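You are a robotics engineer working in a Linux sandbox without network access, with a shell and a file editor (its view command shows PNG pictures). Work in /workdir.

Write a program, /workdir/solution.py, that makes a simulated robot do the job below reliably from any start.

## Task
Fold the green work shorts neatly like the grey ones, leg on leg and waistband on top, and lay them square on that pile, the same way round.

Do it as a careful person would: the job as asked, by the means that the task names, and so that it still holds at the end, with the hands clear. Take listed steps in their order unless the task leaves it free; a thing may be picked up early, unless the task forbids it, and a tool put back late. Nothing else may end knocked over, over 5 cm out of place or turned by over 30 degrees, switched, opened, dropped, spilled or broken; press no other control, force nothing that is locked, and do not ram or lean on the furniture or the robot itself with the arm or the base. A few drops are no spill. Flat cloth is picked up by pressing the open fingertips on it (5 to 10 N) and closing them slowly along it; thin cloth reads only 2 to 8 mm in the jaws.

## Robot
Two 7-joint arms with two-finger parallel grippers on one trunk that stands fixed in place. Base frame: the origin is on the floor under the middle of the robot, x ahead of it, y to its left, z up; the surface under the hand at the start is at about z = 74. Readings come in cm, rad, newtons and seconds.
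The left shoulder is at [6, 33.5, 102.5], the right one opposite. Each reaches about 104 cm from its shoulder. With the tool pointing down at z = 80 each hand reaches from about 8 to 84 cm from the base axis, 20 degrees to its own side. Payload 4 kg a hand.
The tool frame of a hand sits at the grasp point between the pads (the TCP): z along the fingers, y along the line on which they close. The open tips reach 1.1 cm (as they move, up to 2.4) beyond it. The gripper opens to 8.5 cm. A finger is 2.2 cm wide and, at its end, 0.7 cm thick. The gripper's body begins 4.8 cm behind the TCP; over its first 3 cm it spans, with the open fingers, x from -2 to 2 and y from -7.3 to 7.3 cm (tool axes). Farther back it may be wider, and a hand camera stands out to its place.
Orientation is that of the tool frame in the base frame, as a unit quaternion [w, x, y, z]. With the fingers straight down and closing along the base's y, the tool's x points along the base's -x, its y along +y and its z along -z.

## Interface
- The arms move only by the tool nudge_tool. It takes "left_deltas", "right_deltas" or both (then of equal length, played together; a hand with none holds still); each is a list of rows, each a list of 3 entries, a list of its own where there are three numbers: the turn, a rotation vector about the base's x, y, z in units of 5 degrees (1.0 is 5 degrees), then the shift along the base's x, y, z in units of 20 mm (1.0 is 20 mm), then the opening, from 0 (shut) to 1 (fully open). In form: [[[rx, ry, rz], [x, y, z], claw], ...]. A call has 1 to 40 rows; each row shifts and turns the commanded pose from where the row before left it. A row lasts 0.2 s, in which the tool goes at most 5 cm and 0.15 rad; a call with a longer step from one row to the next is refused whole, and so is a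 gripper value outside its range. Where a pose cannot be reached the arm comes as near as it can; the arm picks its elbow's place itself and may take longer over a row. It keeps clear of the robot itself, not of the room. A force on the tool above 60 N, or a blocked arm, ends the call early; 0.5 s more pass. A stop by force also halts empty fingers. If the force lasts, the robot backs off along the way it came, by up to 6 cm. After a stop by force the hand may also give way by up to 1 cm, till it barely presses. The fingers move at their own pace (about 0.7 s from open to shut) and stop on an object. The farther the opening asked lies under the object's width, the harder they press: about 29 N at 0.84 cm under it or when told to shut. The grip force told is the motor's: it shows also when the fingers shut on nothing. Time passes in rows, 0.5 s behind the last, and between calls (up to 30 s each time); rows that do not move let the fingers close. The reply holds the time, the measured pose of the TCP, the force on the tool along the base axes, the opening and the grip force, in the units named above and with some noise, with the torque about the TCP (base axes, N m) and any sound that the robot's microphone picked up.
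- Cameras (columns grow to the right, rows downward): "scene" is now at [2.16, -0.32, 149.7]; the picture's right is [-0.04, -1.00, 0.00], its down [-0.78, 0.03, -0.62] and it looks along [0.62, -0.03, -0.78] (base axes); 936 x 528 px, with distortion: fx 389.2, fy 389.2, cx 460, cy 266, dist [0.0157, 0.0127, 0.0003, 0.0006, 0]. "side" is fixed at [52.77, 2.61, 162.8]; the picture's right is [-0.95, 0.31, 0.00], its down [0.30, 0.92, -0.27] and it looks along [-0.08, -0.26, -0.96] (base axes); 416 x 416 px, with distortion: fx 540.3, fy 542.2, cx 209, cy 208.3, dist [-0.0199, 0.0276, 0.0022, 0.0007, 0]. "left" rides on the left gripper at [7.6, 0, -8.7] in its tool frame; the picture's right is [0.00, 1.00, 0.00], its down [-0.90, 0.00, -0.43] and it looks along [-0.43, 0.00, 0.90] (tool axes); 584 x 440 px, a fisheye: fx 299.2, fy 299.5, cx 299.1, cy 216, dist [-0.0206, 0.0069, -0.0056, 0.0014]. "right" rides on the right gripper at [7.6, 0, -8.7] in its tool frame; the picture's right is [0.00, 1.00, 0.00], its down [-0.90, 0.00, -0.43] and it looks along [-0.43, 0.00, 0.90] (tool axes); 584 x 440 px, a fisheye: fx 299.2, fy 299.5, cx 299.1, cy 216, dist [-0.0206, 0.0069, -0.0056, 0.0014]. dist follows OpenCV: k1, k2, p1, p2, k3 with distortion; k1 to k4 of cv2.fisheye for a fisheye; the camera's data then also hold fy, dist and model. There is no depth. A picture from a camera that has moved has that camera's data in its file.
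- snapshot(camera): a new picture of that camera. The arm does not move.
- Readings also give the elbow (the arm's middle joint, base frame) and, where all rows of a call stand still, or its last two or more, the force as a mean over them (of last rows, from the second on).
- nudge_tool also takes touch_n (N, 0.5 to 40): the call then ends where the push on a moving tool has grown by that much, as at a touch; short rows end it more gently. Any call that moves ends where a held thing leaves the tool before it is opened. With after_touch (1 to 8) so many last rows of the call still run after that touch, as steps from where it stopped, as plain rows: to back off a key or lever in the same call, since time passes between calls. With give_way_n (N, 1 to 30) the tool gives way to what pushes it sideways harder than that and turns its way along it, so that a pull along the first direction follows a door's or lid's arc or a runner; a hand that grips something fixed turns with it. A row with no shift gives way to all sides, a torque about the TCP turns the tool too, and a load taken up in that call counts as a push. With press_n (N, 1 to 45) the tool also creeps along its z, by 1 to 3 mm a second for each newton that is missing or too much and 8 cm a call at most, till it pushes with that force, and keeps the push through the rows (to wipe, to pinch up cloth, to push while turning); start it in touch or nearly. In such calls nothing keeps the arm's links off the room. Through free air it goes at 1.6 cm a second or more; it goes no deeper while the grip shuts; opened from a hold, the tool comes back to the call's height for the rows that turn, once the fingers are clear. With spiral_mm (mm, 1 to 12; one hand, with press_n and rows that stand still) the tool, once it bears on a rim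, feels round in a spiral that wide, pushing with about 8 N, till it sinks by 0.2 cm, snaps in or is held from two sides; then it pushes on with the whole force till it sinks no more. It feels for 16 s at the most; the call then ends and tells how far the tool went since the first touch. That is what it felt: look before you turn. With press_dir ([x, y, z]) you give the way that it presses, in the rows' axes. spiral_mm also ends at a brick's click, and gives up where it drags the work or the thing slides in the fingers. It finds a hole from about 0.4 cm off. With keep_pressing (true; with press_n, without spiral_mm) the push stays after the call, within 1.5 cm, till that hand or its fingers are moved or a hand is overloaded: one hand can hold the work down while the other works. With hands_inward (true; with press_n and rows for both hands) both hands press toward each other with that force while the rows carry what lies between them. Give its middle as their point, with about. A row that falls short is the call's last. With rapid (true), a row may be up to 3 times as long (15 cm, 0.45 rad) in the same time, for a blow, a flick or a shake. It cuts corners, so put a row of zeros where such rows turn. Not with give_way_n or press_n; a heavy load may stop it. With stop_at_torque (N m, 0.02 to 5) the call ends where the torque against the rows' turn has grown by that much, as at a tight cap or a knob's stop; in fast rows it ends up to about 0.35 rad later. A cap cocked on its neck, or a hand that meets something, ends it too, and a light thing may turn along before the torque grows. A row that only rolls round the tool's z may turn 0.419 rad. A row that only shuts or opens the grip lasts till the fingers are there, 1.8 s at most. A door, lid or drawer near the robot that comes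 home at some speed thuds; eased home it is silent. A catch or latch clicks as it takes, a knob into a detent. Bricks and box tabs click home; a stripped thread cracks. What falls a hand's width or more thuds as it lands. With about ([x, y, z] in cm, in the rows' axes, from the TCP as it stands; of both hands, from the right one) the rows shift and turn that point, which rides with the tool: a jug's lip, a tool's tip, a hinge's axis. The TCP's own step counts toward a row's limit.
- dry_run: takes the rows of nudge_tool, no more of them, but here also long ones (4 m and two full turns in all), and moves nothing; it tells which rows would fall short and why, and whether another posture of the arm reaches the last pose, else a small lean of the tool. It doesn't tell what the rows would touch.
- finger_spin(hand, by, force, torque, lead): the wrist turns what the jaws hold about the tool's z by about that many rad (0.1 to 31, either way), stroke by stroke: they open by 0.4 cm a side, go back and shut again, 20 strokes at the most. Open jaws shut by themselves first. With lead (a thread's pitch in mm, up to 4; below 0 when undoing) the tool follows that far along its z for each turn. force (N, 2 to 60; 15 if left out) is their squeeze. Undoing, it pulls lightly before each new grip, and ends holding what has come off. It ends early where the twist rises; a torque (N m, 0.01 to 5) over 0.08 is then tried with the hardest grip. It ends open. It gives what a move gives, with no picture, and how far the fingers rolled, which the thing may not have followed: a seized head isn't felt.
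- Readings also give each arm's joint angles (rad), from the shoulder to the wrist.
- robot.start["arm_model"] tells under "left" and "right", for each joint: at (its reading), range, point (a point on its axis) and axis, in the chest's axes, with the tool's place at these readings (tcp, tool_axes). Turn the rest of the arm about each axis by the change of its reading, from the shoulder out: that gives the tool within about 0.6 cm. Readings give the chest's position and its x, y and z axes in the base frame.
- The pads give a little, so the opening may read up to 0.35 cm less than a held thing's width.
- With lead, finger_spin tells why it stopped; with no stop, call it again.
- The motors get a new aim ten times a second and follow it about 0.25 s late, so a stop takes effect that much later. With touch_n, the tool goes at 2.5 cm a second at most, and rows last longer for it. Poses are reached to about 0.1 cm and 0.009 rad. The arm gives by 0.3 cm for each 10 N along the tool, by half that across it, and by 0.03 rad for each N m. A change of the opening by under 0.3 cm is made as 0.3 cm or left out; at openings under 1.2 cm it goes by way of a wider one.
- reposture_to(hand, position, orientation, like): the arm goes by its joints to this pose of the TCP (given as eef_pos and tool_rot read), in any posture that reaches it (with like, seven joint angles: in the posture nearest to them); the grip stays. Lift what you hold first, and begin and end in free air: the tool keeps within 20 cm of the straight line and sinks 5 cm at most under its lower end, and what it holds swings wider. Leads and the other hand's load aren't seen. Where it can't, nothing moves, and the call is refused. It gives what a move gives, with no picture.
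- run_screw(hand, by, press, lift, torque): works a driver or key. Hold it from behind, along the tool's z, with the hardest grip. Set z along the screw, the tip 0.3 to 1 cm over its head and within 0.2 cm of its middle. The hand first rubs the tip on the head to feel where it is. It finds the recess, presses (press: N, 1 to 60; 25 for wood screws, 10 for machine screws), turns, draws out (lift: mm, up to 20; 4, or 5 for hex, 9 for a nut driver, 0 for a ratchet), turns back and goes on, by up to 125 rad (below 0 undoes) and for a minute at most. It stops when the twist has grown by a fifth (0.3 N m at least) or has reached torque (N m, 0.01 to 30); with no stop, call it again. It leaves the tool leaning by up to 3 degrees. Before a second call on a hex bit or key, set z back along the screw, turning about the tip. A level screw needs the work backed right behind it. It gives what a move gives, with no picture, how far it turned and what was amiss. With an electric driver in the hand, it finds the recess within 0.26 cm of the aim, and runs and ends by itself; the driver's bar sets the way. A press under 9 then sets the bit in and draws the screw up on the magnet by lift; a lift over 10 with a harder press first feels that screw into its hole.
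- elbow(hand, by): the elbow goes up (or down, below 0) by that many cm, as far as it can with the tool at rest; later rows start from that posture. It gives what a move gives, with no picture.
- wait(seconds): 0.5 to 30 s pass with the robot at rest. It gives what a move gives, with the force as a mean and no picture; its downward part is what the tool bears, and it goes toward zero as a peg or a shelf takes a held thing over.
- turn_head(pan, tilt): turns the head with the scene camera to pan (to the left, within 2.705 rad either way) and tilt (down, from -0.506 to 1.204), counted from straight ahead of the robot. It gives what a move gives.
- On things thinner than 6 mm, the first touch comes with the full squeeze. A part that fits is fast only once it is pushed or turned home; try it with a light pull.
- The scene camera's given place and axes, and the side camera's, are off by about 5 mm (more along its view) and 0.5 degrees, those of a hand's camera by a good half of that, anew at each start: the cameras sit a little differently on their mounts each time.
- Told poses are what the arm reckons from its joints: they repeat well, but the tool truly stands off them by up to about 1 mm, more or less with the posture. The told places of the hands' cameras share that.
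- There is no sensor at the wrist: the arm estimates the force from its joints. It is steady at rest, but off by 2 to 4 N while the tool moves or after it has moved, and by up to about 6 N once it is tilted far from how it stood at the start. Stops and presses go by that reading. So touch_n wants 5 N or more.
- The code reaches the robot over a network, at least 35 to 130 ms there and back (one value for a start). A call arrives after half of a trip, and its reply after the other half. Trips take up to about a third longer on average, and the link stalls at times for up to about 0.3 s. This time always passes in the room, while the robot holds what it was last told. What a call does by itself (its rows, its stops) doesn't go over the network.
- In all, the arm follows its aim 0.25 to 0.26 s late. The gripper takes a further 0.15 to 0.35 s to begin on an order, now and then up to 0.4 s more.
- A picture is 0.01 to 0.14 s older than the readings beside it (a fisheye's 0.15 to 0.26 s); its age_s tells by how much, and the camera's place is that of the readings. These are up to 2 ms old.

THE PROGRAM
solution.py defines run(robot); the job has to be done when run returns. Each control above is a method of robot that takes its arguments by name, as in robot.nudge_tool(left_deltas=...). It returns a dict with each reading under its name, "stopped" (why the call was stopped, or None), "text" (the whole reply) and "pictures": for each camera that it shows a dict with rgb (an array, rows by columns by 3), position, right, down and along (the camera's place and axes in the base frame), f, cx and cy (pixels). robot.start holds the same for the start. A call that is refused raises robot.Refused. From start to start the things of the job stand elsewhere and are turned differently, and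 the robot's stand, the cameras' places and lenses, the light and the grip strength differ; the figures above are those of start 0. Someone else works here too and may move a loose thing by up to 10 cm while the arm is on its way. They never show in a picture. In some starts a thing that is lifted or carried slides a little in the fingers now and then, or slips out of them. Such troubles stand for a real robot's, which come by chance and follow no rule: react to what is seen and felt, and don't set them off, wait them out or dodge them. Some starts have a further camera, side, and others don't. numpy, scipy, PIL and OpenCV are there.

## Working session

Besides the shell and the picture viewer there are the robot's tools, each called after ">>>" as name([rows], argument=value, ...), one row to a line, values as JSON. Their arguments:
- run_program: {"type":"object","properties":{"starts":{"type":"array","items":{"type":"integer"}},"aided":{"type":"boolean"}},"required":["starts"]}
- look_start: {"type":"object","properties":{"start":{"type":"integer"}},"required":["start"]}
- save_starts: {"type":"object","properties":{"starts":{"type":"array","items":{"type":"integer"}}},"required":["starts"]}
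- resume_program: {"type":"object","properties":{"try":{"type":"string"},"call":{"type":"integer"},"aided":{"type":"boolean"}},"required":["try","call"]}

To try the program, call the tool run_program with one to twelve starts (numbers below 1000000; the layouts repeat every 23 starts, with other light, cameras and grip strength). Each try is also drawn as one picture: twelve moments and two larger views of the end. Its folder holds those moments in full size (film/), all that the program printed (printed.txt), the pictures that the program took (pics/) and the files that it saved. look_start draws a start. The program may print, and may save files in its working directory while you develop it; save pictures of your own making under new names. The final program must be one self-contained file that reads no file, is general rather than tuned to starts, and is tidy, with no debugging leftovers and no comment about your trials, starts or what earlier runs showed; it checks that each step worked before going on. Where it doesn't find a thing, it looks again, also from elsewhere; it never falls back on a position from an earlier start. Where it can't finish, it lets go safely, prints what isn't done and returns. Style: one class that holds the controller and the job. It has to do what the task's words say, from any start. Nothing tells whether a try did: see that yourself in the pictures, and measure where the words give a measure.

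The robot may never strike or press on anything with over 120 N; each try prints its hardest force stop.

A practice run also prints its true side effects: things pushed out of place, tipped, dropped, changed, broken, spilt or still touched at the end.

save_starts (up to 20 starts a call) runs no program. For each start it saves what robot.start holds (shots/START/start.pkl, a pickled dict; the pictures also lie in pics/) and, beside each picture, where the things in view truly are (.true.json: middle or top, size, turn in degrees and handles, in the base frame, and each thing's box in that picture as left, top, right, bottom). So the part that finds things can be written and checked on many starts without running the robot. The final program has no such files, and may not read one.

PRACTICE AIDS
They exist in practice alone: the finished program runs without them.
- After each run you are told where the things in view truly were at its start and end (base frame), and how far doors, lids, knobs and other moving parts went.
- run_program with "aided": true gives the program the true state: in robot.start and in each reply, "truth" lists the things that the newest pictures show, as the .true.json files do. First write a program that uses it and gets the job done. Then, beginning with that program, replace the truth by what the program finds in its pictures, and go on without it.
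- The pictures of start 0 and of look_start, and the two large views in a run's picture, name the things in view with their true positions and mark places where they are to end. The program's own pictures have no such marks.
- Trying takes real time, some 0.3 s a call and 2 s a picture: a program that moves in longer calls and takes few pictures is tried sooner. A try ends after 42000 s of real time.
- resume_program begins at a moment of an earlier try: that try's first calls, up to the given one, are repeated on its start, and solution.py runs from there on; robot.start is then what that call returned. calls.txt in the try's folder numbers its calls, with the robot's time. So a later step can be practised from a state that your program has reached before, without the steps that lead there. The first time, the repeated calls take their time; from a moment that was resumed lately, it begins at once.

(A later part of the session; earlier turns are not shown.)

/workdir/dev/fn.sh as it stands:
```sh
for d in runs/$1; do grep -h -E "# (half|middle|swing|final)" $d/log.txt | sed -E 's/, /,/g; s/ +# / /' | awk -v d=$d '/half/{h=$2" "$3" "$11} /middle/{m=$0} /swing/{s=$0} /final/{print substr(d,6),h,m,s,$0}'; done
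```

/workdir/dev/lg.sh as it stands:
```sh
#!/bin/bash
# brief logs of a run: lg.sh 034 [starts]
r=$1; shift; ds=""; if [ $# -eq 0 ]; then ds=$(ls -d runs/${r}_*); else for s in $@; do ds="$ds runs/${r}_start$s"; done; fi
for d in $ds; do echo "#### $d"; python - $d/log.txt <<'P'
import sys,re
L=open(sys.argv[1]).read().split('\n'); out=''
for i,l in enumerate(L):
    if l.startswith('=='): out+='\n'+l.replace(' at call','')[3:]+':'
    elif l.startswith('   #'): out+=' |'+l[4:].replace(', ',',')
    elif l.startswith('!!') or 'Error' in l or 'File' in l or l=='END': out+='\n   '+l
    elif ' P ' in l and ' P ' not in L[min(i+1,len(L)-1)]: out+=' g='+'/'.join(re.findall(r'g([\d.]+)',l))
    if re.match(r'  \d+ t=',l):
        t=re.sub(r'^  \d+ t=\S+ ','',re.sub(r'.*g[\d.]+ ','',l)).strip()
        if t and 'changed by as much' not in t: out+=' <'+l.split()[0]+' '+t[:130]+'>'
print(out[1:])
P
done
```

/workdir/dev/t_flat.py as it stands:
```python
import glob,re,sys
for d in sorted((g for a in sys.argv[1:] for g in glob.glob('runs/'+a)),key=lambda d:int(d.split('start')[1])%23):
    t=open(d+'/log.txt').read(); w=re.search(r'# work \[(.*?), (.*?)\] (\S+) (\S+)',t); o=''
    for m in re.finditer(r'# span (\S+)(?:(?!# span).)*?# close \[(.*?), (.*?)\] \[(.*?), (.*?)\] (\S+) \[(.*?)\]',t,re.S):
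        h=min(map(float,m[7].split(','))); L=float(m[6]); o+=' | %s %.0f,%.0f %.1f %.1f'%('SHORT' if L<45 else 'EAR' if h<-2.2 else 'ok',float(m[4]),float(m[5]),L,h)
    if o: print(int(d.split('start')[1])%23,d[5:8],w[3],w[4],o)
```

```bash
cd /workdir; cat dev/src/30_spread.py; cat dev/wrap.py; cat dev/mk2.sh
```

```text
    # ------------------------------------------------------------------ survey

    def survey(self):
        """Find the table and the pile, and choose the place of work."""
        cameras = [self.robot.start["pictures"]["scene"]]
        for apart, point in ((41, [55, -14]), (18, [50, -40]), (41, [55, 15]), (18, [35, -50])):
            self.move({hand: self.pose_at(hand, [38, apart * side, 96], (apart - 21) * side) for hand, side in SIDE.items()})
            self.untwist(HANDS)
            self.turn_head(np.array([*point, TABLE]))
            cameras.append(self.look("scene"))
            if self.find_table(cameras):
                break
        else:
            raise RuntimeError("the table with the shorts is not in sight")
        self.measure_pile(*self.out_of(self.table, [[23, 25 - self.table_width], [50, 30 - self.table_width], [25, -45]]))
        self.crease = self.choose_crease()
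        ahead, aside = self.into(self.table, self.crease[0])
        self.work = (self.out_of(self.table, [min(ahead, 14), aside]), self.table[1])
        self.note("work", self.into(self.table, self.crease[0]), self.crease[1] - self.table[1], self.runway(self.crease)[1],
                  "pile", self.into(self.table, self.pile["frame"][0]), self.pile["frame"][1] - self.table[1])
        return self.take_corner

    def measure_pile(self, *places):
        """Look for the pile at places with the right hand's camera, and measure it from right above."""
        self.opening["right"] = JAW
        for middle in places:
            for _ in range(4):
                shape = self.inspect("right", "grey", middle, PILE, self.table[1])
                if shape is None or shape["area"] < 200:
                    break
                expected, middle = middle, shape["cells"].mean(0)
                if np.linalg.norm(middle - expected) < 5:
                    self.pile = self.measure_parcel(shape)
                    return
        raise RuntimeError("the pile is not in sight")

    def runway(self, crease):
        """The line along which the shorts are trailed onto the table, as a frame at its near end,
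        and its length. It runs at a slant, which draws the hem of the lower leg out sideways."""
        frame, steps = (self.out_of(crease, [-9, 0]), crease[1] - 28), np.arange(60.0)
        distances = [np.linalg.norm(self.out_of(frame, np.column_stack([steps, np.full_like(steps, side * SEAM / 2)]))
                                    - SHOULDER[hand][:2], axis=1) for hand, side in SIDE.items()]
        return frame, steps[np.max(distances, axis=0) < 97].max(initial=0)

    def choose_crease(self):
        """The frame in which the spread shorts are on the free table and best within reach."""
        pile = self.into(self.table, self.pile["frame"][0])[1]

        def score(crease):
            ends = {hand: self.out_of(crease, [-9, 21 * side]) for hand, side in SIDE.items()}
            waist, hem = (self.into(self.table, self.out_of(crease, points)) for points in ([[0, 23], [18, 23]], [[0, -23], [30, -25]]))
            margins = [waist[0, 0] - 5, hem[0, 0] - 5, *(-6 - waist[:, 1]), *(hem[:, 1] - pile), (self.runway(crease)[1] - 46) / 3,
                       *((end[0] - 20) / 2 for end in ends.values()),
                       *((np.linalg.norm(end - SHOULDER[hand][:2]) - 22) / 2 for hand, end in ends.items()),
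                       (99 - np.linalg.norm(self.out_of(crease, [30, -23]) - SHOULDER["right"][:2])) / 2]
            return -np.exp(-np.array(margins)).sum()

        return max(((self.out_of(self.table, [ahead, pile / 2 + aside]), self.table[1] + turn)
                    for turn in range(0, 21, 2) for ahead in range(6, 24) for aside in range(-8, 1)), key=score)

    # --------------------------------------------------------------- spreading

    def take_corner(self):
        """Take the sharpest tip of the shorts that is easy to get at, however they lie; with the
        left hand unless it is far for that one or on the pile's side. Later tries go deeper into
        the cloth, where a narrow pinch takes the top layer alone."""
        def hand_for(point, most):
            return "left" if self.into(self.pile["frame"], middle)[1] > 0 and self.in_reach("left", [*point, TABLE], most) else "right"

        self.fallback = self.take_corner
        self.park()
        middle = self.overview(TABLE + 3)["cells"].mean(0)
        shape = self.inspect(hand_for(middle, 35), "green", middle, self.ground(middle) + 0.7, radius=40)
        ahead, aside = self.into(self.table, shape["edge"]).T
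        distance = np.min([np.linalg.norm(shape["edge"] - shoulder[:2], axis=1) for shoulder in SHOULDER.values()], axis=0)
        easy = (ahead > 2) & (aside < -7) & (distance < 96)
        if easy.any():
            shape["edge"] = shape["edge"][easy]
        tip, attempt = self.tip_of(shape), self.tries["take_corner"] % 3
        if hand_for(tip[0], 48) != hand_for(middle, 35):
            self.park()
        opening, inside = (4.2 + 0.5 * attempt, 4.2) if self.ground(middle) == PILE else [(6.2, 3.9), (4.2, 0.9), (5.2, 2.4)][attempt]
        self.pinch_tips({hand_for(tip[0], 48): tip}, opening, inside)
        return self.take_lowest

    def hang(self, hand, wanted):
        """Let the shorts hang from one hand over the place on the table that is nearest to the
        wanted one and in reach of both hands; gives that place and how far down they hang."""
        def cost(place):
            own, other = (np.linalg.norm(self.out_of(self.table, place) - SHOULDER[name][:2]) for name in (hand, OTHER[hand]))
            return np.linalg.norm(np.subtract(place, wanted)) + 20 * max(0, own - 93, other - 88)

        if OTHER[hand] in self.held:
            self.release([OTHER[hand]])
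        self.park()
        now, place = self.pose_now(hand), np.array(min(itertools.product(range(16, 46), range(-50, -17)), key=cost))
        top = self.holding(hand, self.spot(self.table, *place, 146), self.table[1] - 90 * SIDE[hand])
        rise = self.pose_at(hand, [*(now[:2] + top[:2]) / 2, max(now[2] + 5, 108)], now[3])
        self.move({hand: [self.raised(now, 5), rise, top] if now[2] < 120 else top}, rest=2)
        return place, min(self.silhouette()[:, 0].max(), DIAGONAL)

    def trail(self, hand, places):
        """Take one hand through places over the table, with the cloth trailing behind it."""
        points = [self.spot(self.table, *place) for place in places]
        behind = self.bearing(points[0] - points[-1])
        self.move({hand: [self.holding(hand, point, behind) for point in points]}, pace=4.2)
        return behind

    def take_lowest(self):
        """Let the shorts hang from the newest grip, trail their lowest tip on the table and take it.
        The hand goes farther than it sinks, so that the tip doesn't stay tucked under."""
        if self.tries["take_lowest"] % 6 == 0 or self.misses > 1:
            return self.put_down
        hand = list(self.held)[-1]
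        start, length = self.hang(hand, (42, -34 - 16 * SIDE[hand]))
        ends = np.column_stack([np.arange(16, 40), np.full(24, min(start[1] + 40 * SIDE[hand], -7))])
        end = ends[np.linalg.norm(self.out_of(self.table, ends) - SHOULDER[hand][:2], axis=1).clip(0, 44).argmax()]
        touch, drop = TABLE + length + 2 - 5 * self.misses, np.clip(np.linalg.norm(end - start) - 15, 27, 30)
        behind = self.trail(hand, [(*start, touch), (*(start + end) / 2, touch - 0.38 * drop), (*end, max(touch - drop, 92))])
        tip = self.tip_of(self.overview(), (behind + self.wrap(self.table[1] - 90 * SIDE[hand], behind)) / 2,
                          near=self.out_of(self.table, start), within=26)
        self.pinch_tips({OTHER[hand]: tip}, inside=1.6 if self.tries["take_lowest"] % 3 else 3.5)
        return self.stretch

    def stretch(self):
        """Draw the two tips apart: how far the cloth sags between them and to which side its bulk
        hangs tell which corners they are."""
        first = np.clip(self.span(), 24, 34)
        self.lift(4)
        self.carry([self.bar(self.work, 26, 0, 135, first)])
        self.carry([self.bar(self.work, 26, 0, 135, SEAM - 1)], pace=1.5, rest=2, touch_n=12)
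        if self.span() < SEAM - 3:
            return self.take_lowest
        down, aside = self.silhouette().T
        sag = down[abs(aside) < 4].min(initial=50)
        taut = sag < 5
        self.note("drape", self.span(), sag, down.max(), aside[down > min(32, down.max() - 1)].mean(), len(down) / 4)
        if down.max() < (50 if taut else 42) or len(down) * VIEW_CELL ** 2 < (1200 if taut else 850):
            return self.take_lowest
        bulk = aside[down > 32].mean()
        if taut:
            return self.turn_over if bulk > -3 else self.hand_over
        if abs(bulk) < 4.5 and sag > 10:
            return self.take_waist
        return self.take_apex if bulk > 0 else self.hand_over

    def lay_roughly(self, hand, least_slant):
        """Trail what hangs between the hands onto the table and free a hand; gives the trail's far end
        and direction. It is as near, as slanted and as short as that hand needs to reach there."""
        def on_trail(ahead, slant, way, aside=0.0):
            return self.out_of((self.out_of(self.work, [ahead, 23]), self.work[1] - slant), [way, aside])

        def cost(choice):
            ahead, slant, way = choice
            beyond = np.linalg.norm(on_trail(*choice, -5 - 6 * SIDE[hand]) - SHOULDER[hand][:2]) - 90
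            return 10 * max(0, beyond) + slant - 3 * way - ahead

        span, nearest = self.span() - 2, 8 - self.into(self.table, self.work[0])[0]
        ahead, slant, way = min(itertools.product(np.linspace(4, nearest, 4), range(least_slant, 50, 5), range(26, 41, 2)), key=cost)
        self.note("rough", ahead, slant, way)
        drop = 1.4 * way - 16
        stations = [self.bar((on_trail(ahead, slant, share * way), self.work[1] - share * max(0, 2 * slant - 50)), 0, -span / 2, height, span)
                    for share, height in ((0.75, 133), (1, 123), (0.9, 123 - 0.2 * drop), (0.38, 123 - 0.7 * drop), (0, 123 - drop))]
        stations[-1][hand][2] = 83
        stations.append({name: np.array([*point[:2], 83]) for name, point in stations[-1].items()})
        self.carry(stations, pace=4.2)
        self.release([hand])
        return on_trail(ahead, slant, way, -5 - 6 * SIDE[hand]), self.work[1] - slant

    def take_apex(self):
        """Held by a waist corner (left) and the far hem corner, the shorts hang in a point: the other hem corner."""
        if self.tries["take_apex"] % 3 == 0:
            return self.take_lowest
        end, direction = self.lay_roughly("right", 25)
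        self.note("end", end)
        self.pinch_tips({"right": self.tip_of(self.overview(), direction + 25, near=end, within=16)}, opening=5.5, inside=1.8)
        return self.stretch

    def take_waist(self):
        """Held by both hem corners, the shorts hang with the waist down."""
        if self.tries["take_waist"] % 3 == 0:
            return self.take_lowest
        end, direction = self.lay_roughly("left", 0)
        self.note("end", end)
        self.park()
        self.pinch_tips({"left": self.tip_of(self.overview(), direction + 50, near=end, within=22)})
        return self.stretch

    def put_down(self):
        """Let the shorts sink onto the free table in a heap, for a fresh start."""
        hand = list(self.held)[-1]
        place, _ = self.hang(hand, (38, -34))
        self.trail(hand, [(*place, 135), (22, -28, TABLE + 5)])
        self.release([hand])
        return self.take_corner

    def hand_over(self):
        """The right hand has a waist corner: lay it down for the left hand."""
        (ahead, aside), length = self.hang("right", (45, -38))
        self.trail("right", [(ahead, aside, TABLE + length), (min(ahead, 35), -22, 110), (26, -30, 92), (18, -42, TABLE + 1.5)])
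        corner = self.pose_now("right")[:2]
        self.release(["right"])
        self.park()
        self.pinch_tips({"left": self.tip_of(self.overview(), near=corner, within=10)})
        return self.take_lowest


# ======== dev wrapper
import pickle,time,json,os,glob,traceback
_LOG=open('log.txt','a')
def P(*a): print(*a,file=_LOG,flush=True)
class Spy:
    def __init__(s,r,n=0): s.r=r; s.n=n; s.start=r.start; s.Refused=r.Refused; s.t0=time.time(); s.truth={}; s.k=0; s.tag=''; s.clock=0; s.owner=None
    def __getattr__(s,name):
        def f(**k):
            r=getattr(s.r,name)(**k); s.n+=1
            for t in r.get('truth') or []:
                if t['name']=='green shorts': s.truth=t
            if name=='snapshot':
                s.k+=1; cam=k['camera']; pickle.dump(dict(r['pictures'][cam],truth=s.truth,reading={a:b for a,b in s.owner.reading.items() if a not in('pictures','truth')}),open(f'p{s.k:02d}_{cam}_{s.tag}.pkl','wb'))
                P(f'  {s.n} snap p{s.k:02d} {cam}',s.truth.get('own_corners',''),s.truth.get('top_z',''))
            else:
                s.clock=r['clock']; w=[l[:200] for l in r['text'].split('\n') if 'leant' in l or 'reach' in l or 'heard' in l or 'sound' in l or 'left the' in l or 'short' in l and 'shorts' not in l]
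                o=s.owner; wall=''
                if o.table is not None:
                    d=o.into(o.table,r['right_elbow'])[1]+o.table_width
                    if d<12: wall=f'ELBOW {d:.0f}'
                for h in HANDS:
                    j=r[h+'_joint angles']; e=r[h+'_elbow']
                    if e[0]<10 and abs(e[1])<16: wall+=f' NECK{h[0]}{np.round(e).tolist()}'
                    if j[1]<0.1 or max(abs(j[0]),abs(j[2]),abs(j[4]),abs(j[6]))>2.95 or abs(j[5])>1.98: wall+=f' J{h[0]}{np.round(j,1).tolist()}'.replace(', ',',')
                P(f"  {s.n} t={r['clock']:.0f}/{time.time()-s.t0:.0f}",'P' if 'press_n' in k else '',*[f"{h[0]} {np.round(r[h+'_eef_pos'],1).tolist()} F{np.round(r[h+'_wrist_force']).astype(int).tolist()} g{r[h+'_finger_gap']}" for h in HANDS if h+'_deltas' in k],(r['stopped'] or '')[:150],*w,wall)
            return r
        return f
class Dev(ShortsFolder):
    def note(s,*v): P('   #',*[np.round(x,1).tolist() if isinstance(x,(float,np.ndarray,np.floating)) else x for x in v])
    def do(s,step):
        name=step.__name__; sp=s.robot; sp.tag=name; P(f'== {name} at call {sp.n} t={sp.clock:.0f}')
        pickle.dump((name,{k:v for k,v in s.__dict__.items() if k!='robot' and not callable(v)}|{'reading':{k:v for k,v in s.reading.items() if k!='pictures'}}),open(f'ck{sp.n}.pkl','wb'))
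        if name in CFG.get('stop',[]) and sp.n>CFG.get('call',-1) or sp.clock>CFG.get('until',1e9): raise SystemExit
        try: return step()
        except RuntimeError as e:
            P('!! FAIL',e); s.fails=getattr(s,'fails',0)+1
            if s.fails>CFG.get('fails',0):
                sp.snapshot(camera='scene'); raise SystemExit
            raise
def run(robot):
    sp=Spy(robot,CFG.get('call',0)); d=Dev(sp); sp.owner=d
    try:
        if 'try' in CFG:
            name,st=pickle.load(open(f"/workdir/runs/{CFG['try']}/ck{CFG['call']}.pkl",'rb')); d.__dict__.update(st); d.fails=0
            d.survey=getattr(d,CFG.get('step',name))
        d.run()
    except SystemExit: pass
    except Exception: P(traceback.format_exc()); raise
    P('END')
#!/bin/bash
# mk2.sh 'python dict or list of dicts (cycled per run)' [extra.py]
cd /workdir; cat dev/src/*.py > dev/core.py; cat dev/core.py dev/wrap.py > solution.py; echo 0 > dev/cnt
cat >> solution.py <<F
CFG=${1:-dict()}
if isinstance(CFG,list):
    _k=int(open('/workdir/dev/cnt').read()); open('/workdir/dev/cnt','w').write(str(_k+1)); CFG=CFG[_k%len(CFG)]
F
[ -n "$2" ] && cat $2 >> solution.py; python -m py_compile solution.py
```

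```bash
cd /workdir; bash dev/fn.sh '074*'; python dev/t_flat.py '074*'; python dev/fin.py '074*'; cat dev/fin.py; cat dev/tt.py; cat dev/full.py
```

```text
074_start123 1098.0 [-0.2,0.8] [-0.8,0.3]  middle [-60.0,32.0,31.9] [0.0,8.0,38.2]  swing 5 5 34 [5.9,-5.1] [4.3,-26.3]  final [-2.1,0.6] 3.6 25.9 29.9 -2.2 edges [[-2.1,1.9],[-2.0,2.2]] out 0.4 694.5
074_start26 1153.2 [0.2,1.9] [-0.3,0.8]  middle [0.0,20.0,44.6] [0.0,14.0,43.6]  swing 0 5 0 [4.9,-3.0] [4.3,-24.8]  final [1.8,0.7] -3.1 26.9 29.1 -1.7 edges [[0.2,1.1],[1.4,0.7]] out 1.3 728.1
074_start30 1126.8 [0.1,1.1] [-0.7,0.3]  middle [-10.0,26.0,39.5] [0.0,20.0,37.2]  swing 0 5 0 [5.0,-3.4] [4.3,-25.2]  final [1.9,-0.9] -1.3 26.5 29.2 -2.4 edges [[0.8,-0.5],[1.8,-0.5]] out 0.7 696.2
074_start36 1161.8 [0.4,2.1] [-0.5,0.8]  middle [0.0,32.0,39.6] [0.0,20.0,45.5]  swing 0 5 0 [4.6,-3.0] [4.3,-24.9]  final [0.8,-0.4] -1.3 27.6 27.8 -3.0 edges [[-0.0,1.7],[1.5,-0.5]] out 0.9 717.3
074_start37 1174.9 [0.8,1.5] [-0.3,0.8]  middle [-10.0,14.0,56.4] [0.0,14.0,34.9]  swing 0 5 0 [4.9,-3.4] [4.3,-25.2]  final [0.9,-0.4] -1.0 28.7 29.0 -1.9 edges [[0.1,1.4],[1.8,-0.1]] out 0.6 759.8
074_start55 1121.7 [0.3,1.9] [-0.6,0.3]  middle [-10.0,32.0,43.3] [0.0,20.0,37.9]  swing 0 5 0 [4.9,-3.4] [4.3,-25.1]  final [0.0,-2.1] 1.1 27.5 29.5 -2.7 edges [[-0.0,-1.0],[1.1,-1.3]] out 0.9 719.1
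074_start56 1133.7 [0.0,1.8] [-0.4,0.6]  middle [-30.0,50.0,47.5] [0.0,14.0,41.6]  swing 0 5 16 [5.3,-4.0] [4.3,-25.4]  final [1.6,-0.8] 0.1 26.6 28.1 -0.7 edges [[1.1,1.5],[1.9,-0.8]] out 1.3 711.6
0 074 4.0 54.0  | EAR 29,-24 47.6 -5.0 | EAR 30,-21 47.9 -4.2 | EAR 28,-22 47.3 -4.8 | EAR 30,-22 47.2 -3.2 | EAR 28,-21 47.3 -4.7 | EAR 30,-21 46.8 -2.8 | EAR 28,-20 47.1 -3.6 | EAR 30,-22 47.0 -2.7
3 074 6.0 55.0  | ok 29,-20 45.6 -0.4
5 074 0.0 51.0  | EAR 25,-26 47.4 -4.9 | SHORT 28,-19 40.1 -6.1 | EAR 24,-23 45.5 -9.6 | EAR 23,-27 46.6 -8.8 | EAR 23,-23 45.8 -10.7 | EAR 26,-23 46.3 -7.6 | EAR 25,-22 46.1 -7.2
7 074 6.0 56.0  | EAR 28,-23 46.0 -2.5 | ok 30,-21 47.2 -2.2 | ok 28,-22 47.0 -0.1
8 074 20.0 42.0  | ok 24,-23 46.9 -0.7
9 074 6.0 58.0  | EAR 27,-21 47.7 -4.2 | ok 30,-23 47.7 0.1
10 074 8.0 53.0  | ok 29,-20 46.7 -0.7
13 074 6.0 56.0  | EAR 28,-22 47.3 -3.6 | ok 31,-20 47.9 0.8
14 074 12.0 54.0  | ok 31,-18 47.4 -0.6
19 074 20.0 45.0  | SHORT 24,-24 44.0 -4.9 | EAR 25,-25 45.5 -2.6 | SHORT 26,-22 44.8 -2.9 | SHORT 24,-22 44.8 -3.4 | EAR 23,-22 45.1 -4.5 | ok 23,-24 45.0 -0.4
21 074 16.0 47.0  | ok 26,-23 46.3 -1.0
22 074 18.0 49.0  | EAR 25,-24 45.5 -3.6 | EAR 28,-23 46.9 -4.9 | SHORT 27,-22 43.5 -4.5
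074_start123/p2 {'top_z': 81.5} pile 26.5 29.5
074_start26/p21 {'top_z': 80.5} pile 26.9 29.8
074_start30/p29 {'top_z': 80.5} pile 26.4 29.4
074_start36/p25 {'top_z': 82.0} pile 26.6 29.6
074_start37/p20 {'top_z': 80.9} pile 27.4 30.4
074_start55/p26 {'top_z': 81.0} pile 26.6 29.6
074_start56/p20 {'top_z': 81.3} pile 26.9 29.8
"""fin.py runglobs : final parcels in the pile's frame"""
import sys; sys.path.insert(0,'/workdir/dev')
from t_low import *
ims=[]
for f in sorted(g for a in sys.argv[1:] for g in glob.glob(f'runs/{a}/p*_right_check_pile.pkl')):
    s=load(f); d=f.rsplit('/',1)[0]
    n=int(re.search(r'(\d+) snap p'+re.findall(r'/p(\d+)_',f)[0],open(d+'/log.txt').read())[1])
    k=max(c for c in (int(re.findall(r'ck(\d+)',c)[0]) for c in glob.glob(d+'/ck*.pkl')) if c<n); s.__dict__.update(pickle.load(open(f'{d}/ck{k}.pkl','rb'))[1])
    c=cam(s,f); res=.125; A,S=np.meshgrid(np.arange(33,-7,-res),np.arange(5,-35,-res),indexing='ij'); P=s.out_of(s.pile['frame'],np.dstack([A,S]))
    im=s.sample(c,c['rgb'],np.dstack([P,np.full_like(A,PILE+1)]))[:,:,::-1]; im=np.clip(im*(120/np.median(im[100:220,100:220,1])),0,255).astype(np.uint8).copy()
    px=lambda a,b:(int((5-b)/res),int((33-a)/res)); cv2.rectangle(im,px(0,0),px(s.pile['length'],-s.pile['width']),(255,255,0),1)
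    for k,q in enumerate((c['truth'] or {}).get('own_corners',[])): cv2.circle(im,px(*s.into(s.pile['frame'],q)),3,(0,0,255) if k<2 else (255,0,0),1)
    cv2.putText(im,f[5:20].replace('start',''),(3,12),0,.45,(0,0,255),1); ims.append(im); print(f[5:20],{k:v for k,v in (c['truth'] or {}).items() if k in('size','top_z','turn','turn_deg')},'pile %.1f %.1f'%(s.pile['length'],s.pile['width']))
cols=min(5,len(ims)) if len(ims)<6 or len(ims)>8 else 4
while len(ims)%cols: ims.append(ims[0]*0)
cv2.imwrite('out/a.png',np.vstack([np.hstack(ims[i:i+cols]) for i in range(0,len(ims),cols)]))
"""tt.py cols res globs : top views in the table frame"""
import sys; sys.path.insert(0,'/workdir/dev')
from t_low import *
cols=int(sys.argv[1]); res=float(sys.argv[2]); ims=[]
for f in [g for a in sys.argv[3:] for g in sorted(glob.glob(f'runs/{a}.pkl'))]:
    s=load(f); c=pickle.load(open(f,'rb')); s.reading=c['reading']
    A,S=np.meshgrid(np.arange(75,-8,-res),np.arange(10,-85,-res),indexing='ij'); P=s.out_of(s.table,np.dstack([A,S]))
    im=s.sample(c,c['rgb'],np.dstack([P,np.full_like(A,TABLE+.5)]))[:,:,::-1]; im=np.clip(im*(165/np.percentile(im,75)),0,255).astype(np.uint8).copy()
    px=lambda a,b:(int((10-b)/res),int((75-a)/res))
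    for k,q in enumerate((c['truth'] or {}).get('own_corners',[])): cv2.circle(im,px(*s.into(s.table,q)),4,(0,0,255) if k<2 else (255,0,0),1)
    for h in HANDS: cv2.drawMarker(im,px(*s.into(s.table,s.pose_now(h)[:2])),(0,255,255),cv2.MARKER_CROSS,7)
    cv2.putText(im,f[5:-4].replace('start',''),(3,12),0,.42,(0,0,255),1); ims.append(im)
while len(ims)%cols: ims.append(ims[0]*0)
cv2.imwrite('out/a.png',np.vstack([np.hstack(ims[i:i+cols]) for i in range(0,len(ims),cols)])); print(len(ims))
"""full.py cols width files"""
import pickle,cv2,numpy as np,sys,glob
sys.path.insert(0,'/workdir/dev')
from geo import *
ims=[]; cols,W=int(sys.argv[1]),int(sys.argv[2])
for g in sys.argv[3:]:
  for f in sorted(glob.glob('runs/'+g.replace('_','_start',1)+'*.pkl')):
    p=pickle.load(open(f,'rb')); im=p['rgb'][:,:,::-1].copy()
    for k,q in enumerate(project(p,(p['truth'] or {}).get('own_corners',np.zeros((0,3))))): cv2.circle(im,tuple(np.int32(q)),4,(0,0,255) if k<2 else (255,0,0),1)
    if im.shape[1]>600: im=im[:,116:820]
    im=cv2.resize(im,(W,W*3//4),interpolation=cv2.INTER_AREA); cv2.putText(im,f[5:-4].replace('start',''),(3,12),0,.42,(0,0,255),1); ims.append(im)
while len(ims)%cols: ims.append(ims[0]*0)
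cv2.imwrite('out/a.png',np.vstack([np.hstack(ims[i:i+cols]) for i in range(0,len(ims),cols)]))
```

View /workdir/out/a.png

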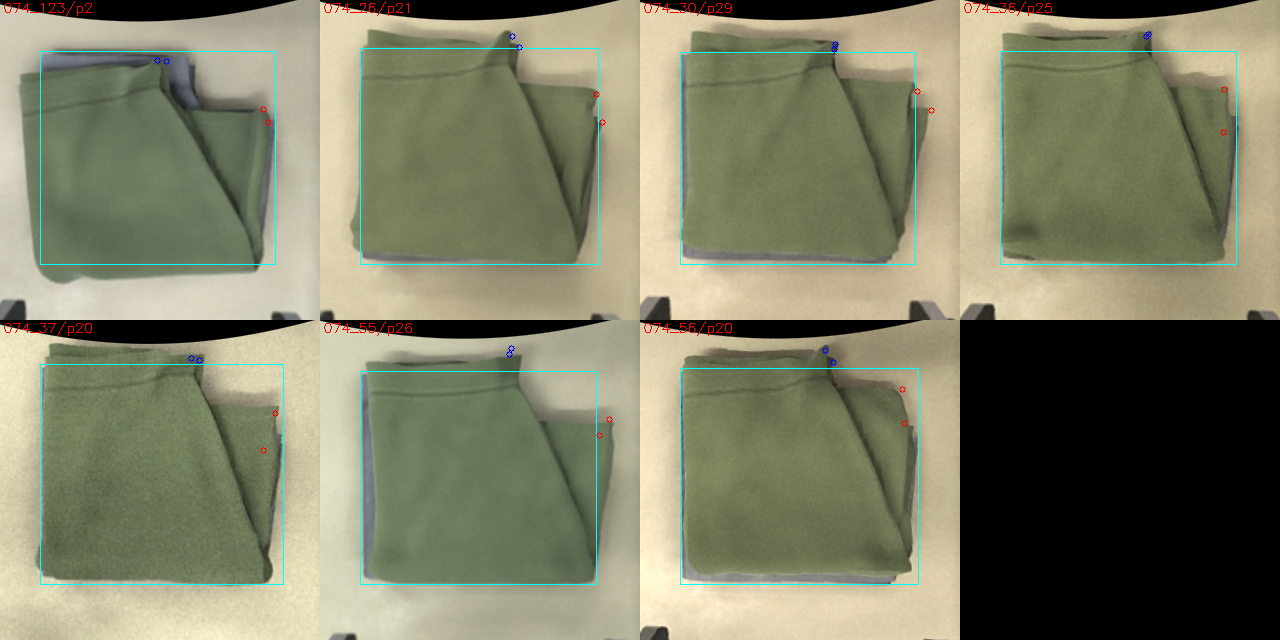

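```bash
cd /workdir; python dev/tt.py 4 0.27 '074_start23/p*right_fold_legs' ; cp out/a.png out/b.png;  python dev/tt.py 4 0.27 '074_start97/p*right_fold_legs'
```

```text
8
8
```

View /workdir/out/b.png

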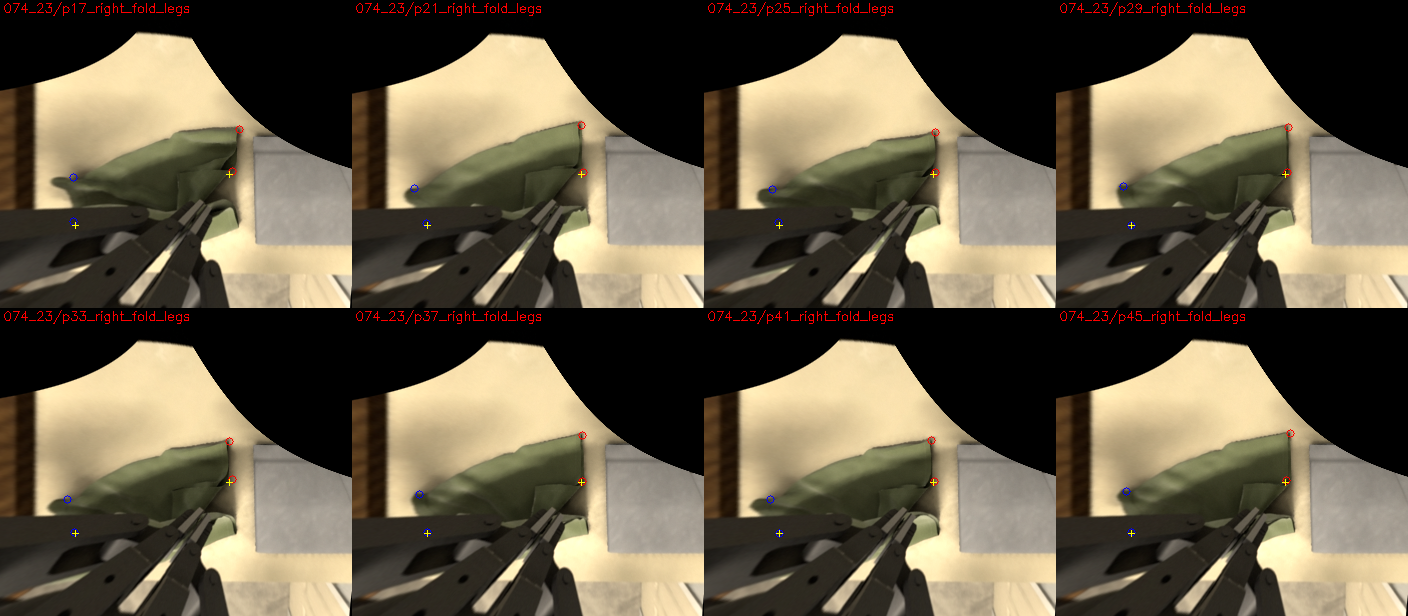

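View /workdir/out/a.png

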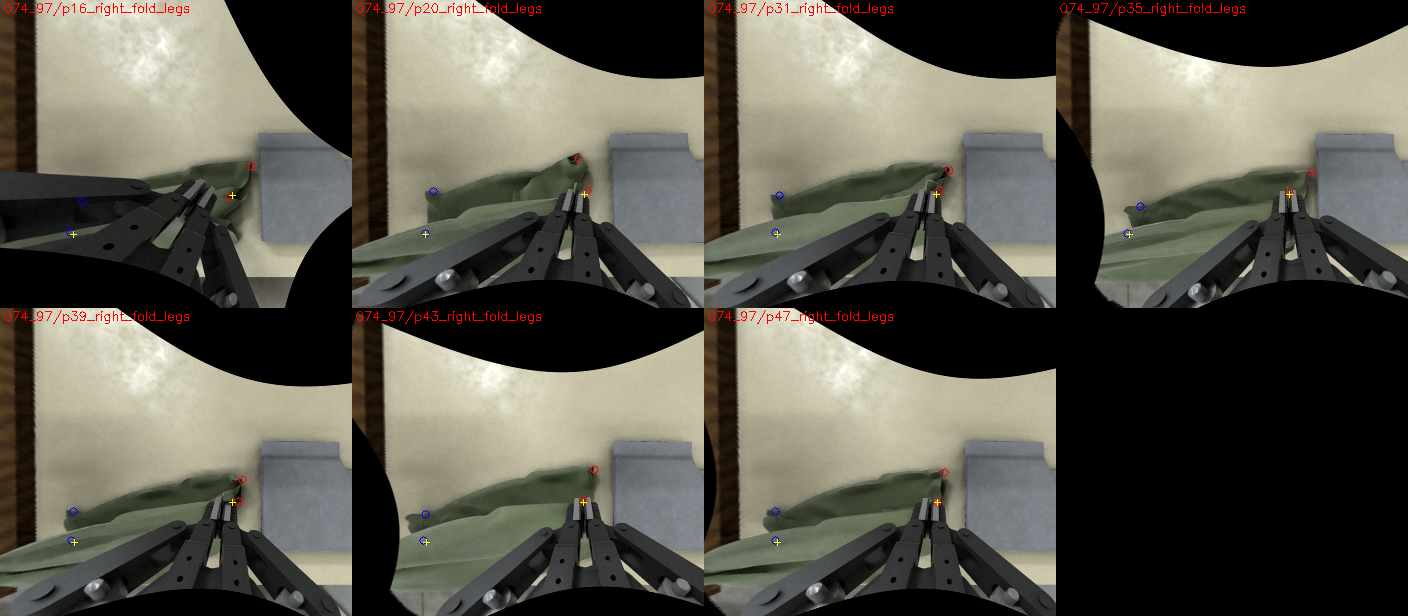

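```bash
cd /workdir; bash dev/lg.sh 074 23 97 | sed -E 's/<[0-9]+ (J|NECK)[^>]*>//g; s/\| tip [^|g]*//g' | cut -c1-200 | head -70; ls runs/074_start23 runs/074_start23/film | head -120 | tr '\n' ' '; cat dev/frames.py | head -30
```

```text
#### runs/074_start23
survey 0 t=0: | work [10.0,-32.5] 4.0 54.0 pile [11.1,-59.0] 0.4
take_corner 5 t=9: g=0.28
take_lowest 16 t=26: g=0.52
stretch 28 t=53: | drape 43.0 12.0 49.5 10.1 1354.2
take_apex 33 t=62: | rough 4.0 25 40 | end [84.4,2.1] g=0.68
stretch 45 t=84: | drape 42.8 -1.5 54.5 4.8 1590.2
turn_over 50 t=94:
take_seam 52 t=105: g=0.36/0.24 | span 45.5
lay_again 62 t=123:
fold_legs 65 t=136: | close [17.6,22.8] [28.7,-23.5] 47.6 [0.1,-0.2,-2.2,-5.0]
take_seam 68 t=140: g=0.36/0.28 | span 45.6
lay_again 78 t=154:
fold_legs 81 t=167: | close [16.0,24.8] [30.2,-20.9] 47.9 [0.8,0.2,-1.0,-4.2]
take_seam 84 t=171: g=0.4/0.32 | span 45.7
lay_again 94 t=188:
fold_legs 97 t=200: | close [15.9,24.2] [27.6,-21.7] 47.3 [0.4,-0.6,-2.4,-4.8]
take_seam 100 t=204: g=0.48/0.24 | span 45.6
lay_again 110 t=218:
fold_legs 113 t=231: | close [16.8,23.6] [29.6,-21.8] 47.2 [0.3,-0.3,-0.7,-3.2]
take_seam 116 t=234: g=0.44/0.28 | span 45.0
lay_again 126 t=248:
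fold_legs 129 t=260: | close [15.3,24.7] [27.5,-21.0] 47.3 [-0.0,-0.5,-1.9,-4.7]
take_seam 132 t=263: g=0.6/0.24 | span 45.5
lay_again 142 t=277:
fold_legs 145 t=289: | close [16.8,23.6] [29.5,-21.4] 46.8 [0.2,-0.3,-0.5,-2.8]
take_seam 148 t=292: g=0.36/0.32 | span 45.1
lay_again 158 t=311:
fold_legs 161 t=323: | close [15.4,24.9] [28.0,-20.5] 47.1 [0.2,-0.2,-1.7,-3.6]
take_seam 164 t=327: g=0.4/0.24 | span 45.5
lay_again 174 t=342:
fold_legs 177 t=354: | close [17.4,22.9] [29.7,-22.5] 47.0 [0.1,-0.3,-0.7,-2.7]
take_seam 180 t=358: g=0.48/0.28 | span 45.5
lay_again 190 t=372:
fold_legs 193 t=385:
   END
#### runs/074_start97
survey 0 t=0: | work [6.0,-31.8] 0.0 51.0 pile [10.8,-59.7] -0.1
take_corner 5 t=11: g=0.36
take_lowest 16 t=32: g=0.36
stretch 28 t=52: | drape 43.0 11.5 47.0 11.0 1286.5
take_apex 33 t=61: | rough 2.0 45 26 | end [65.8,41.1] g=0.36
stretch 43 t=81: | drape 43.2 -0.5 56.5 4.6 1422.5
turn_over 48 t=92:
take_seam 50 t=102: g=0.4/0.4 | span 43.1
lay_again 60 t=117:
fold_legs 63 t=129: | close [15.0,20.5] [25.3,-25.8] 47.4 [0.2,-0.3,-2.4,-4.9]
take_seam 66 t=132: g=0.4/0.43 | span 43.8
lay_again 76 t=149:
fold_legs 79 t=161: | close [17.6,19.7] [27.7,-19.0] 40.1 [-0.9,-1.9,-2.9,-6.1]
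take_seam 82 t=164: g=0.4/0.36 | span 38.9
stretch 94 t=185: | drape 42.8 0.0 62.0 5.1 1619.8
turn_over 98 t=194:
take_seam 100 t=204: g=0.4/0.36 | span 43.9
lay_again 115 t=224:
fold_legs 118 t=237: | close [16.6,21.5] [23.8,-23.4] 45.5 [-1.2,-2.6,-5.8,-9.6]
take_seam 121 t=240: g=0.32/0.32 | span 43.8
lay_again 131 t=255:
fold_legs 134 t=268: | close [13.8,19.0] [22.6,-26.7] 46.6 [-0.7,-1.3,-4.8,-8.8]
take_seam 137 t=271: g=0.4/0.29 | span 44.0
lay_again 147 t=287:
fold_legs 150 t=299: | close [14.8,21.7] [22.6,-23.4] 45.8 [-1.6,-3.1,-6.7,-10.7]
take_seam 153 t=302: g=0.36/0.36 | span 44.5
lay_again 163 t=320:
fold_legs 166 t=333: | close [13.9,21.8] [26.0,-22.9] 46.3 [-0.1,-0.7,-4.2,-7.6]
take_seam 169 t=336: g=0.4/0.32 | span 44.9
lay_again 179 t=352:
fold_legs 182 t=364: | close [14.8,22.4] [25.0,-22.5] 46.1 [-0.8,0.3,-3.1,-7.2]
take_seam 185 t=368: g=0.4/0.29 | span 45.0
lay_again 195 t=386:
runs/074_start23: calls.txt ck0.pkl ck100.pkl ck110.pkl ck113.pkl ck116.pkl ck126.pkl ck129.pkl ck132.pkl ck142.pkl ck145.pkl ck148.pkl ck158.pkl ck16.pkl ck161.pkl ck164.pkl ck174.pkl ck177.pkl ck180.pkl ck190.pkl ck193.pkl ck28.pkl ck33.pkl ck45.pkl ck5.pkl ck50.pkl ck52.pkl ck62.pkl ck65.pkl ck68.pkl ck78.pkl ck81.pkl ck84.pkl ck94.pkl ck97.pkl film film.png log.txt p01_scene_survey.pkl p02_right_survey.pkl p03_scene_take_corner.pkl p04_left_take_corner.pkl p05_left_take_corner.pkl p06_scene_take_lowest.pkl p07_scene_take_lowest.pkl p08_right_take_lowest.pkl p09_scene_stretch.pkl p10_scene_take_apex.pkl p11_right_take_apex.pkl p12_right_take_apex.pkl p13_scene_stretch.pkl p14_left_take_seam.pkl p15_right_take_seam.pkl p16_left_fold_legs.pkl p17_right_fold_legs.pkl p18_left_take_seam.pkl p19_right_take_seam.pkl p20_left_fold_legs.pkl p21_right_fold_legs.pkl p22_left_take_seam.pkl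 p23_right_take_seam.pkl p24_left_fold_legs.pkl p25_right_fold_legs.pkl p26_left_take_seam.pkl p27_right_take_seam.pkl p28_left_fold_legs.pkl p29_right_fold_legs.pkl p30_left_take_seam.pkl p31_right_take_seam.pkl p32_left_fold_legs.pkl p33_right_fold_legs.pkl p34_left_take_seam.pkl p35_right_take_seam.pkl p36_left_fold_legs.pkl p37_right_fold_legs.pkl p38_left_take_seam.pkl p39_right_take_seam.pkl p40_left_fold_legs.pkl p41_right_fold_legs.pkl p42_left_take_seam.pkl p43_right_take_seam.pkl p44_left_fold_legs.pkl p45_right_fold_legs.pkl p46_left_take_seam.pkl p47_right_take_seam.pkl pics printed.txt solution.py  runs/074_start23/film: 00_0s.png 01_13s.png 02_34s.png 03_46s.png 04_68s.png 05_90s.png 06_122s.png 07_167s.png 08_215s.png 09_260s.png 10_327s.png 11_385s.png import pickle,sys,json,glob; sys.path.insert(0,'dev')
from geo import *
L=lambda i: pickle.load(open(f'/workdir/shots/{i}/start.pkl','rb'))
def things(i):
    T={}
    for f in glob.glob(f'/workdir/shots/{i}/pics/*.true.json'):
        for t in json.load(open(f))['things']:
            T[t['name']+(str(t['centre'][2]) if 'grey' in t['name'] else '')]=t
    return T
def rot(a): return np.array([[np.cos(a),-np.sin(a)],[np.sin(a),np.cos(a)]])
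T0=things(0)
def frame(i):
    T=things(i); names=[n for n in T if n in T0 and 'shorts' not in n or 'grey' in n]
    A=np.array([T0[n]['centre'][:2] for n in names]); B=np.array([T[n]['centre'][:2] for n in names])
    a0,b0=A.mean(0),B.mean(0); H=(A-a0).T@(B-b0); ang=np.arctan2(H[0,1]-H[1,0],H[0,0]+H[1,1])
    return ang,b0-rot(ang)@a0
if __name__=='__main__':
  for i in range(23):
    ang,t=frame(i); T=things(i)
    p=rot(ang)@np.array([64,-49.4])+t
    g=np.array(T['green shorts']['centre'][:2]); n=np.array(T['green shorts']['neck'][:2])-g
    ta=ang+np.radians(6)
    gl=rot(-ta)@(g-p); rb=rot(-ta)@(-p)
    print(i,'tableyaw',round(np.degrees(ta),1),'pile',p.round(1),'dR',np.linalg.norm(p-[6,-33.5]).round(),'dL',np.linalg.norm(p-[6,33.5]).round(),'heap in table',gl.round(1),'ang',round(np.degrees(np.arctan2(n[1],n[0])-ta)),'robot',rb.round(1),'heap dR dL',np.linalg.norm(g-[6,-33.5]).round(),np.linalg.norm(g-[6,33.5]).round())
  ims=[]
  for i in (4,5,19,18):
    s=L(i); im=ortho(s['pictures']['scene'],-10,170,-110,110,74,0.25)[:,:,::-1].copy()
    px=lambda x,y:(int((110-y)/.25),int((170-x)/.25))
    for y in(33.5,-33.5): cv2.circle(im,px(6,y),int(72/.25),(0,0,255),1); cv2.circle(im,px(6,y),5,(0,0,255),-1)
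    for x in range(0,170,20):
```

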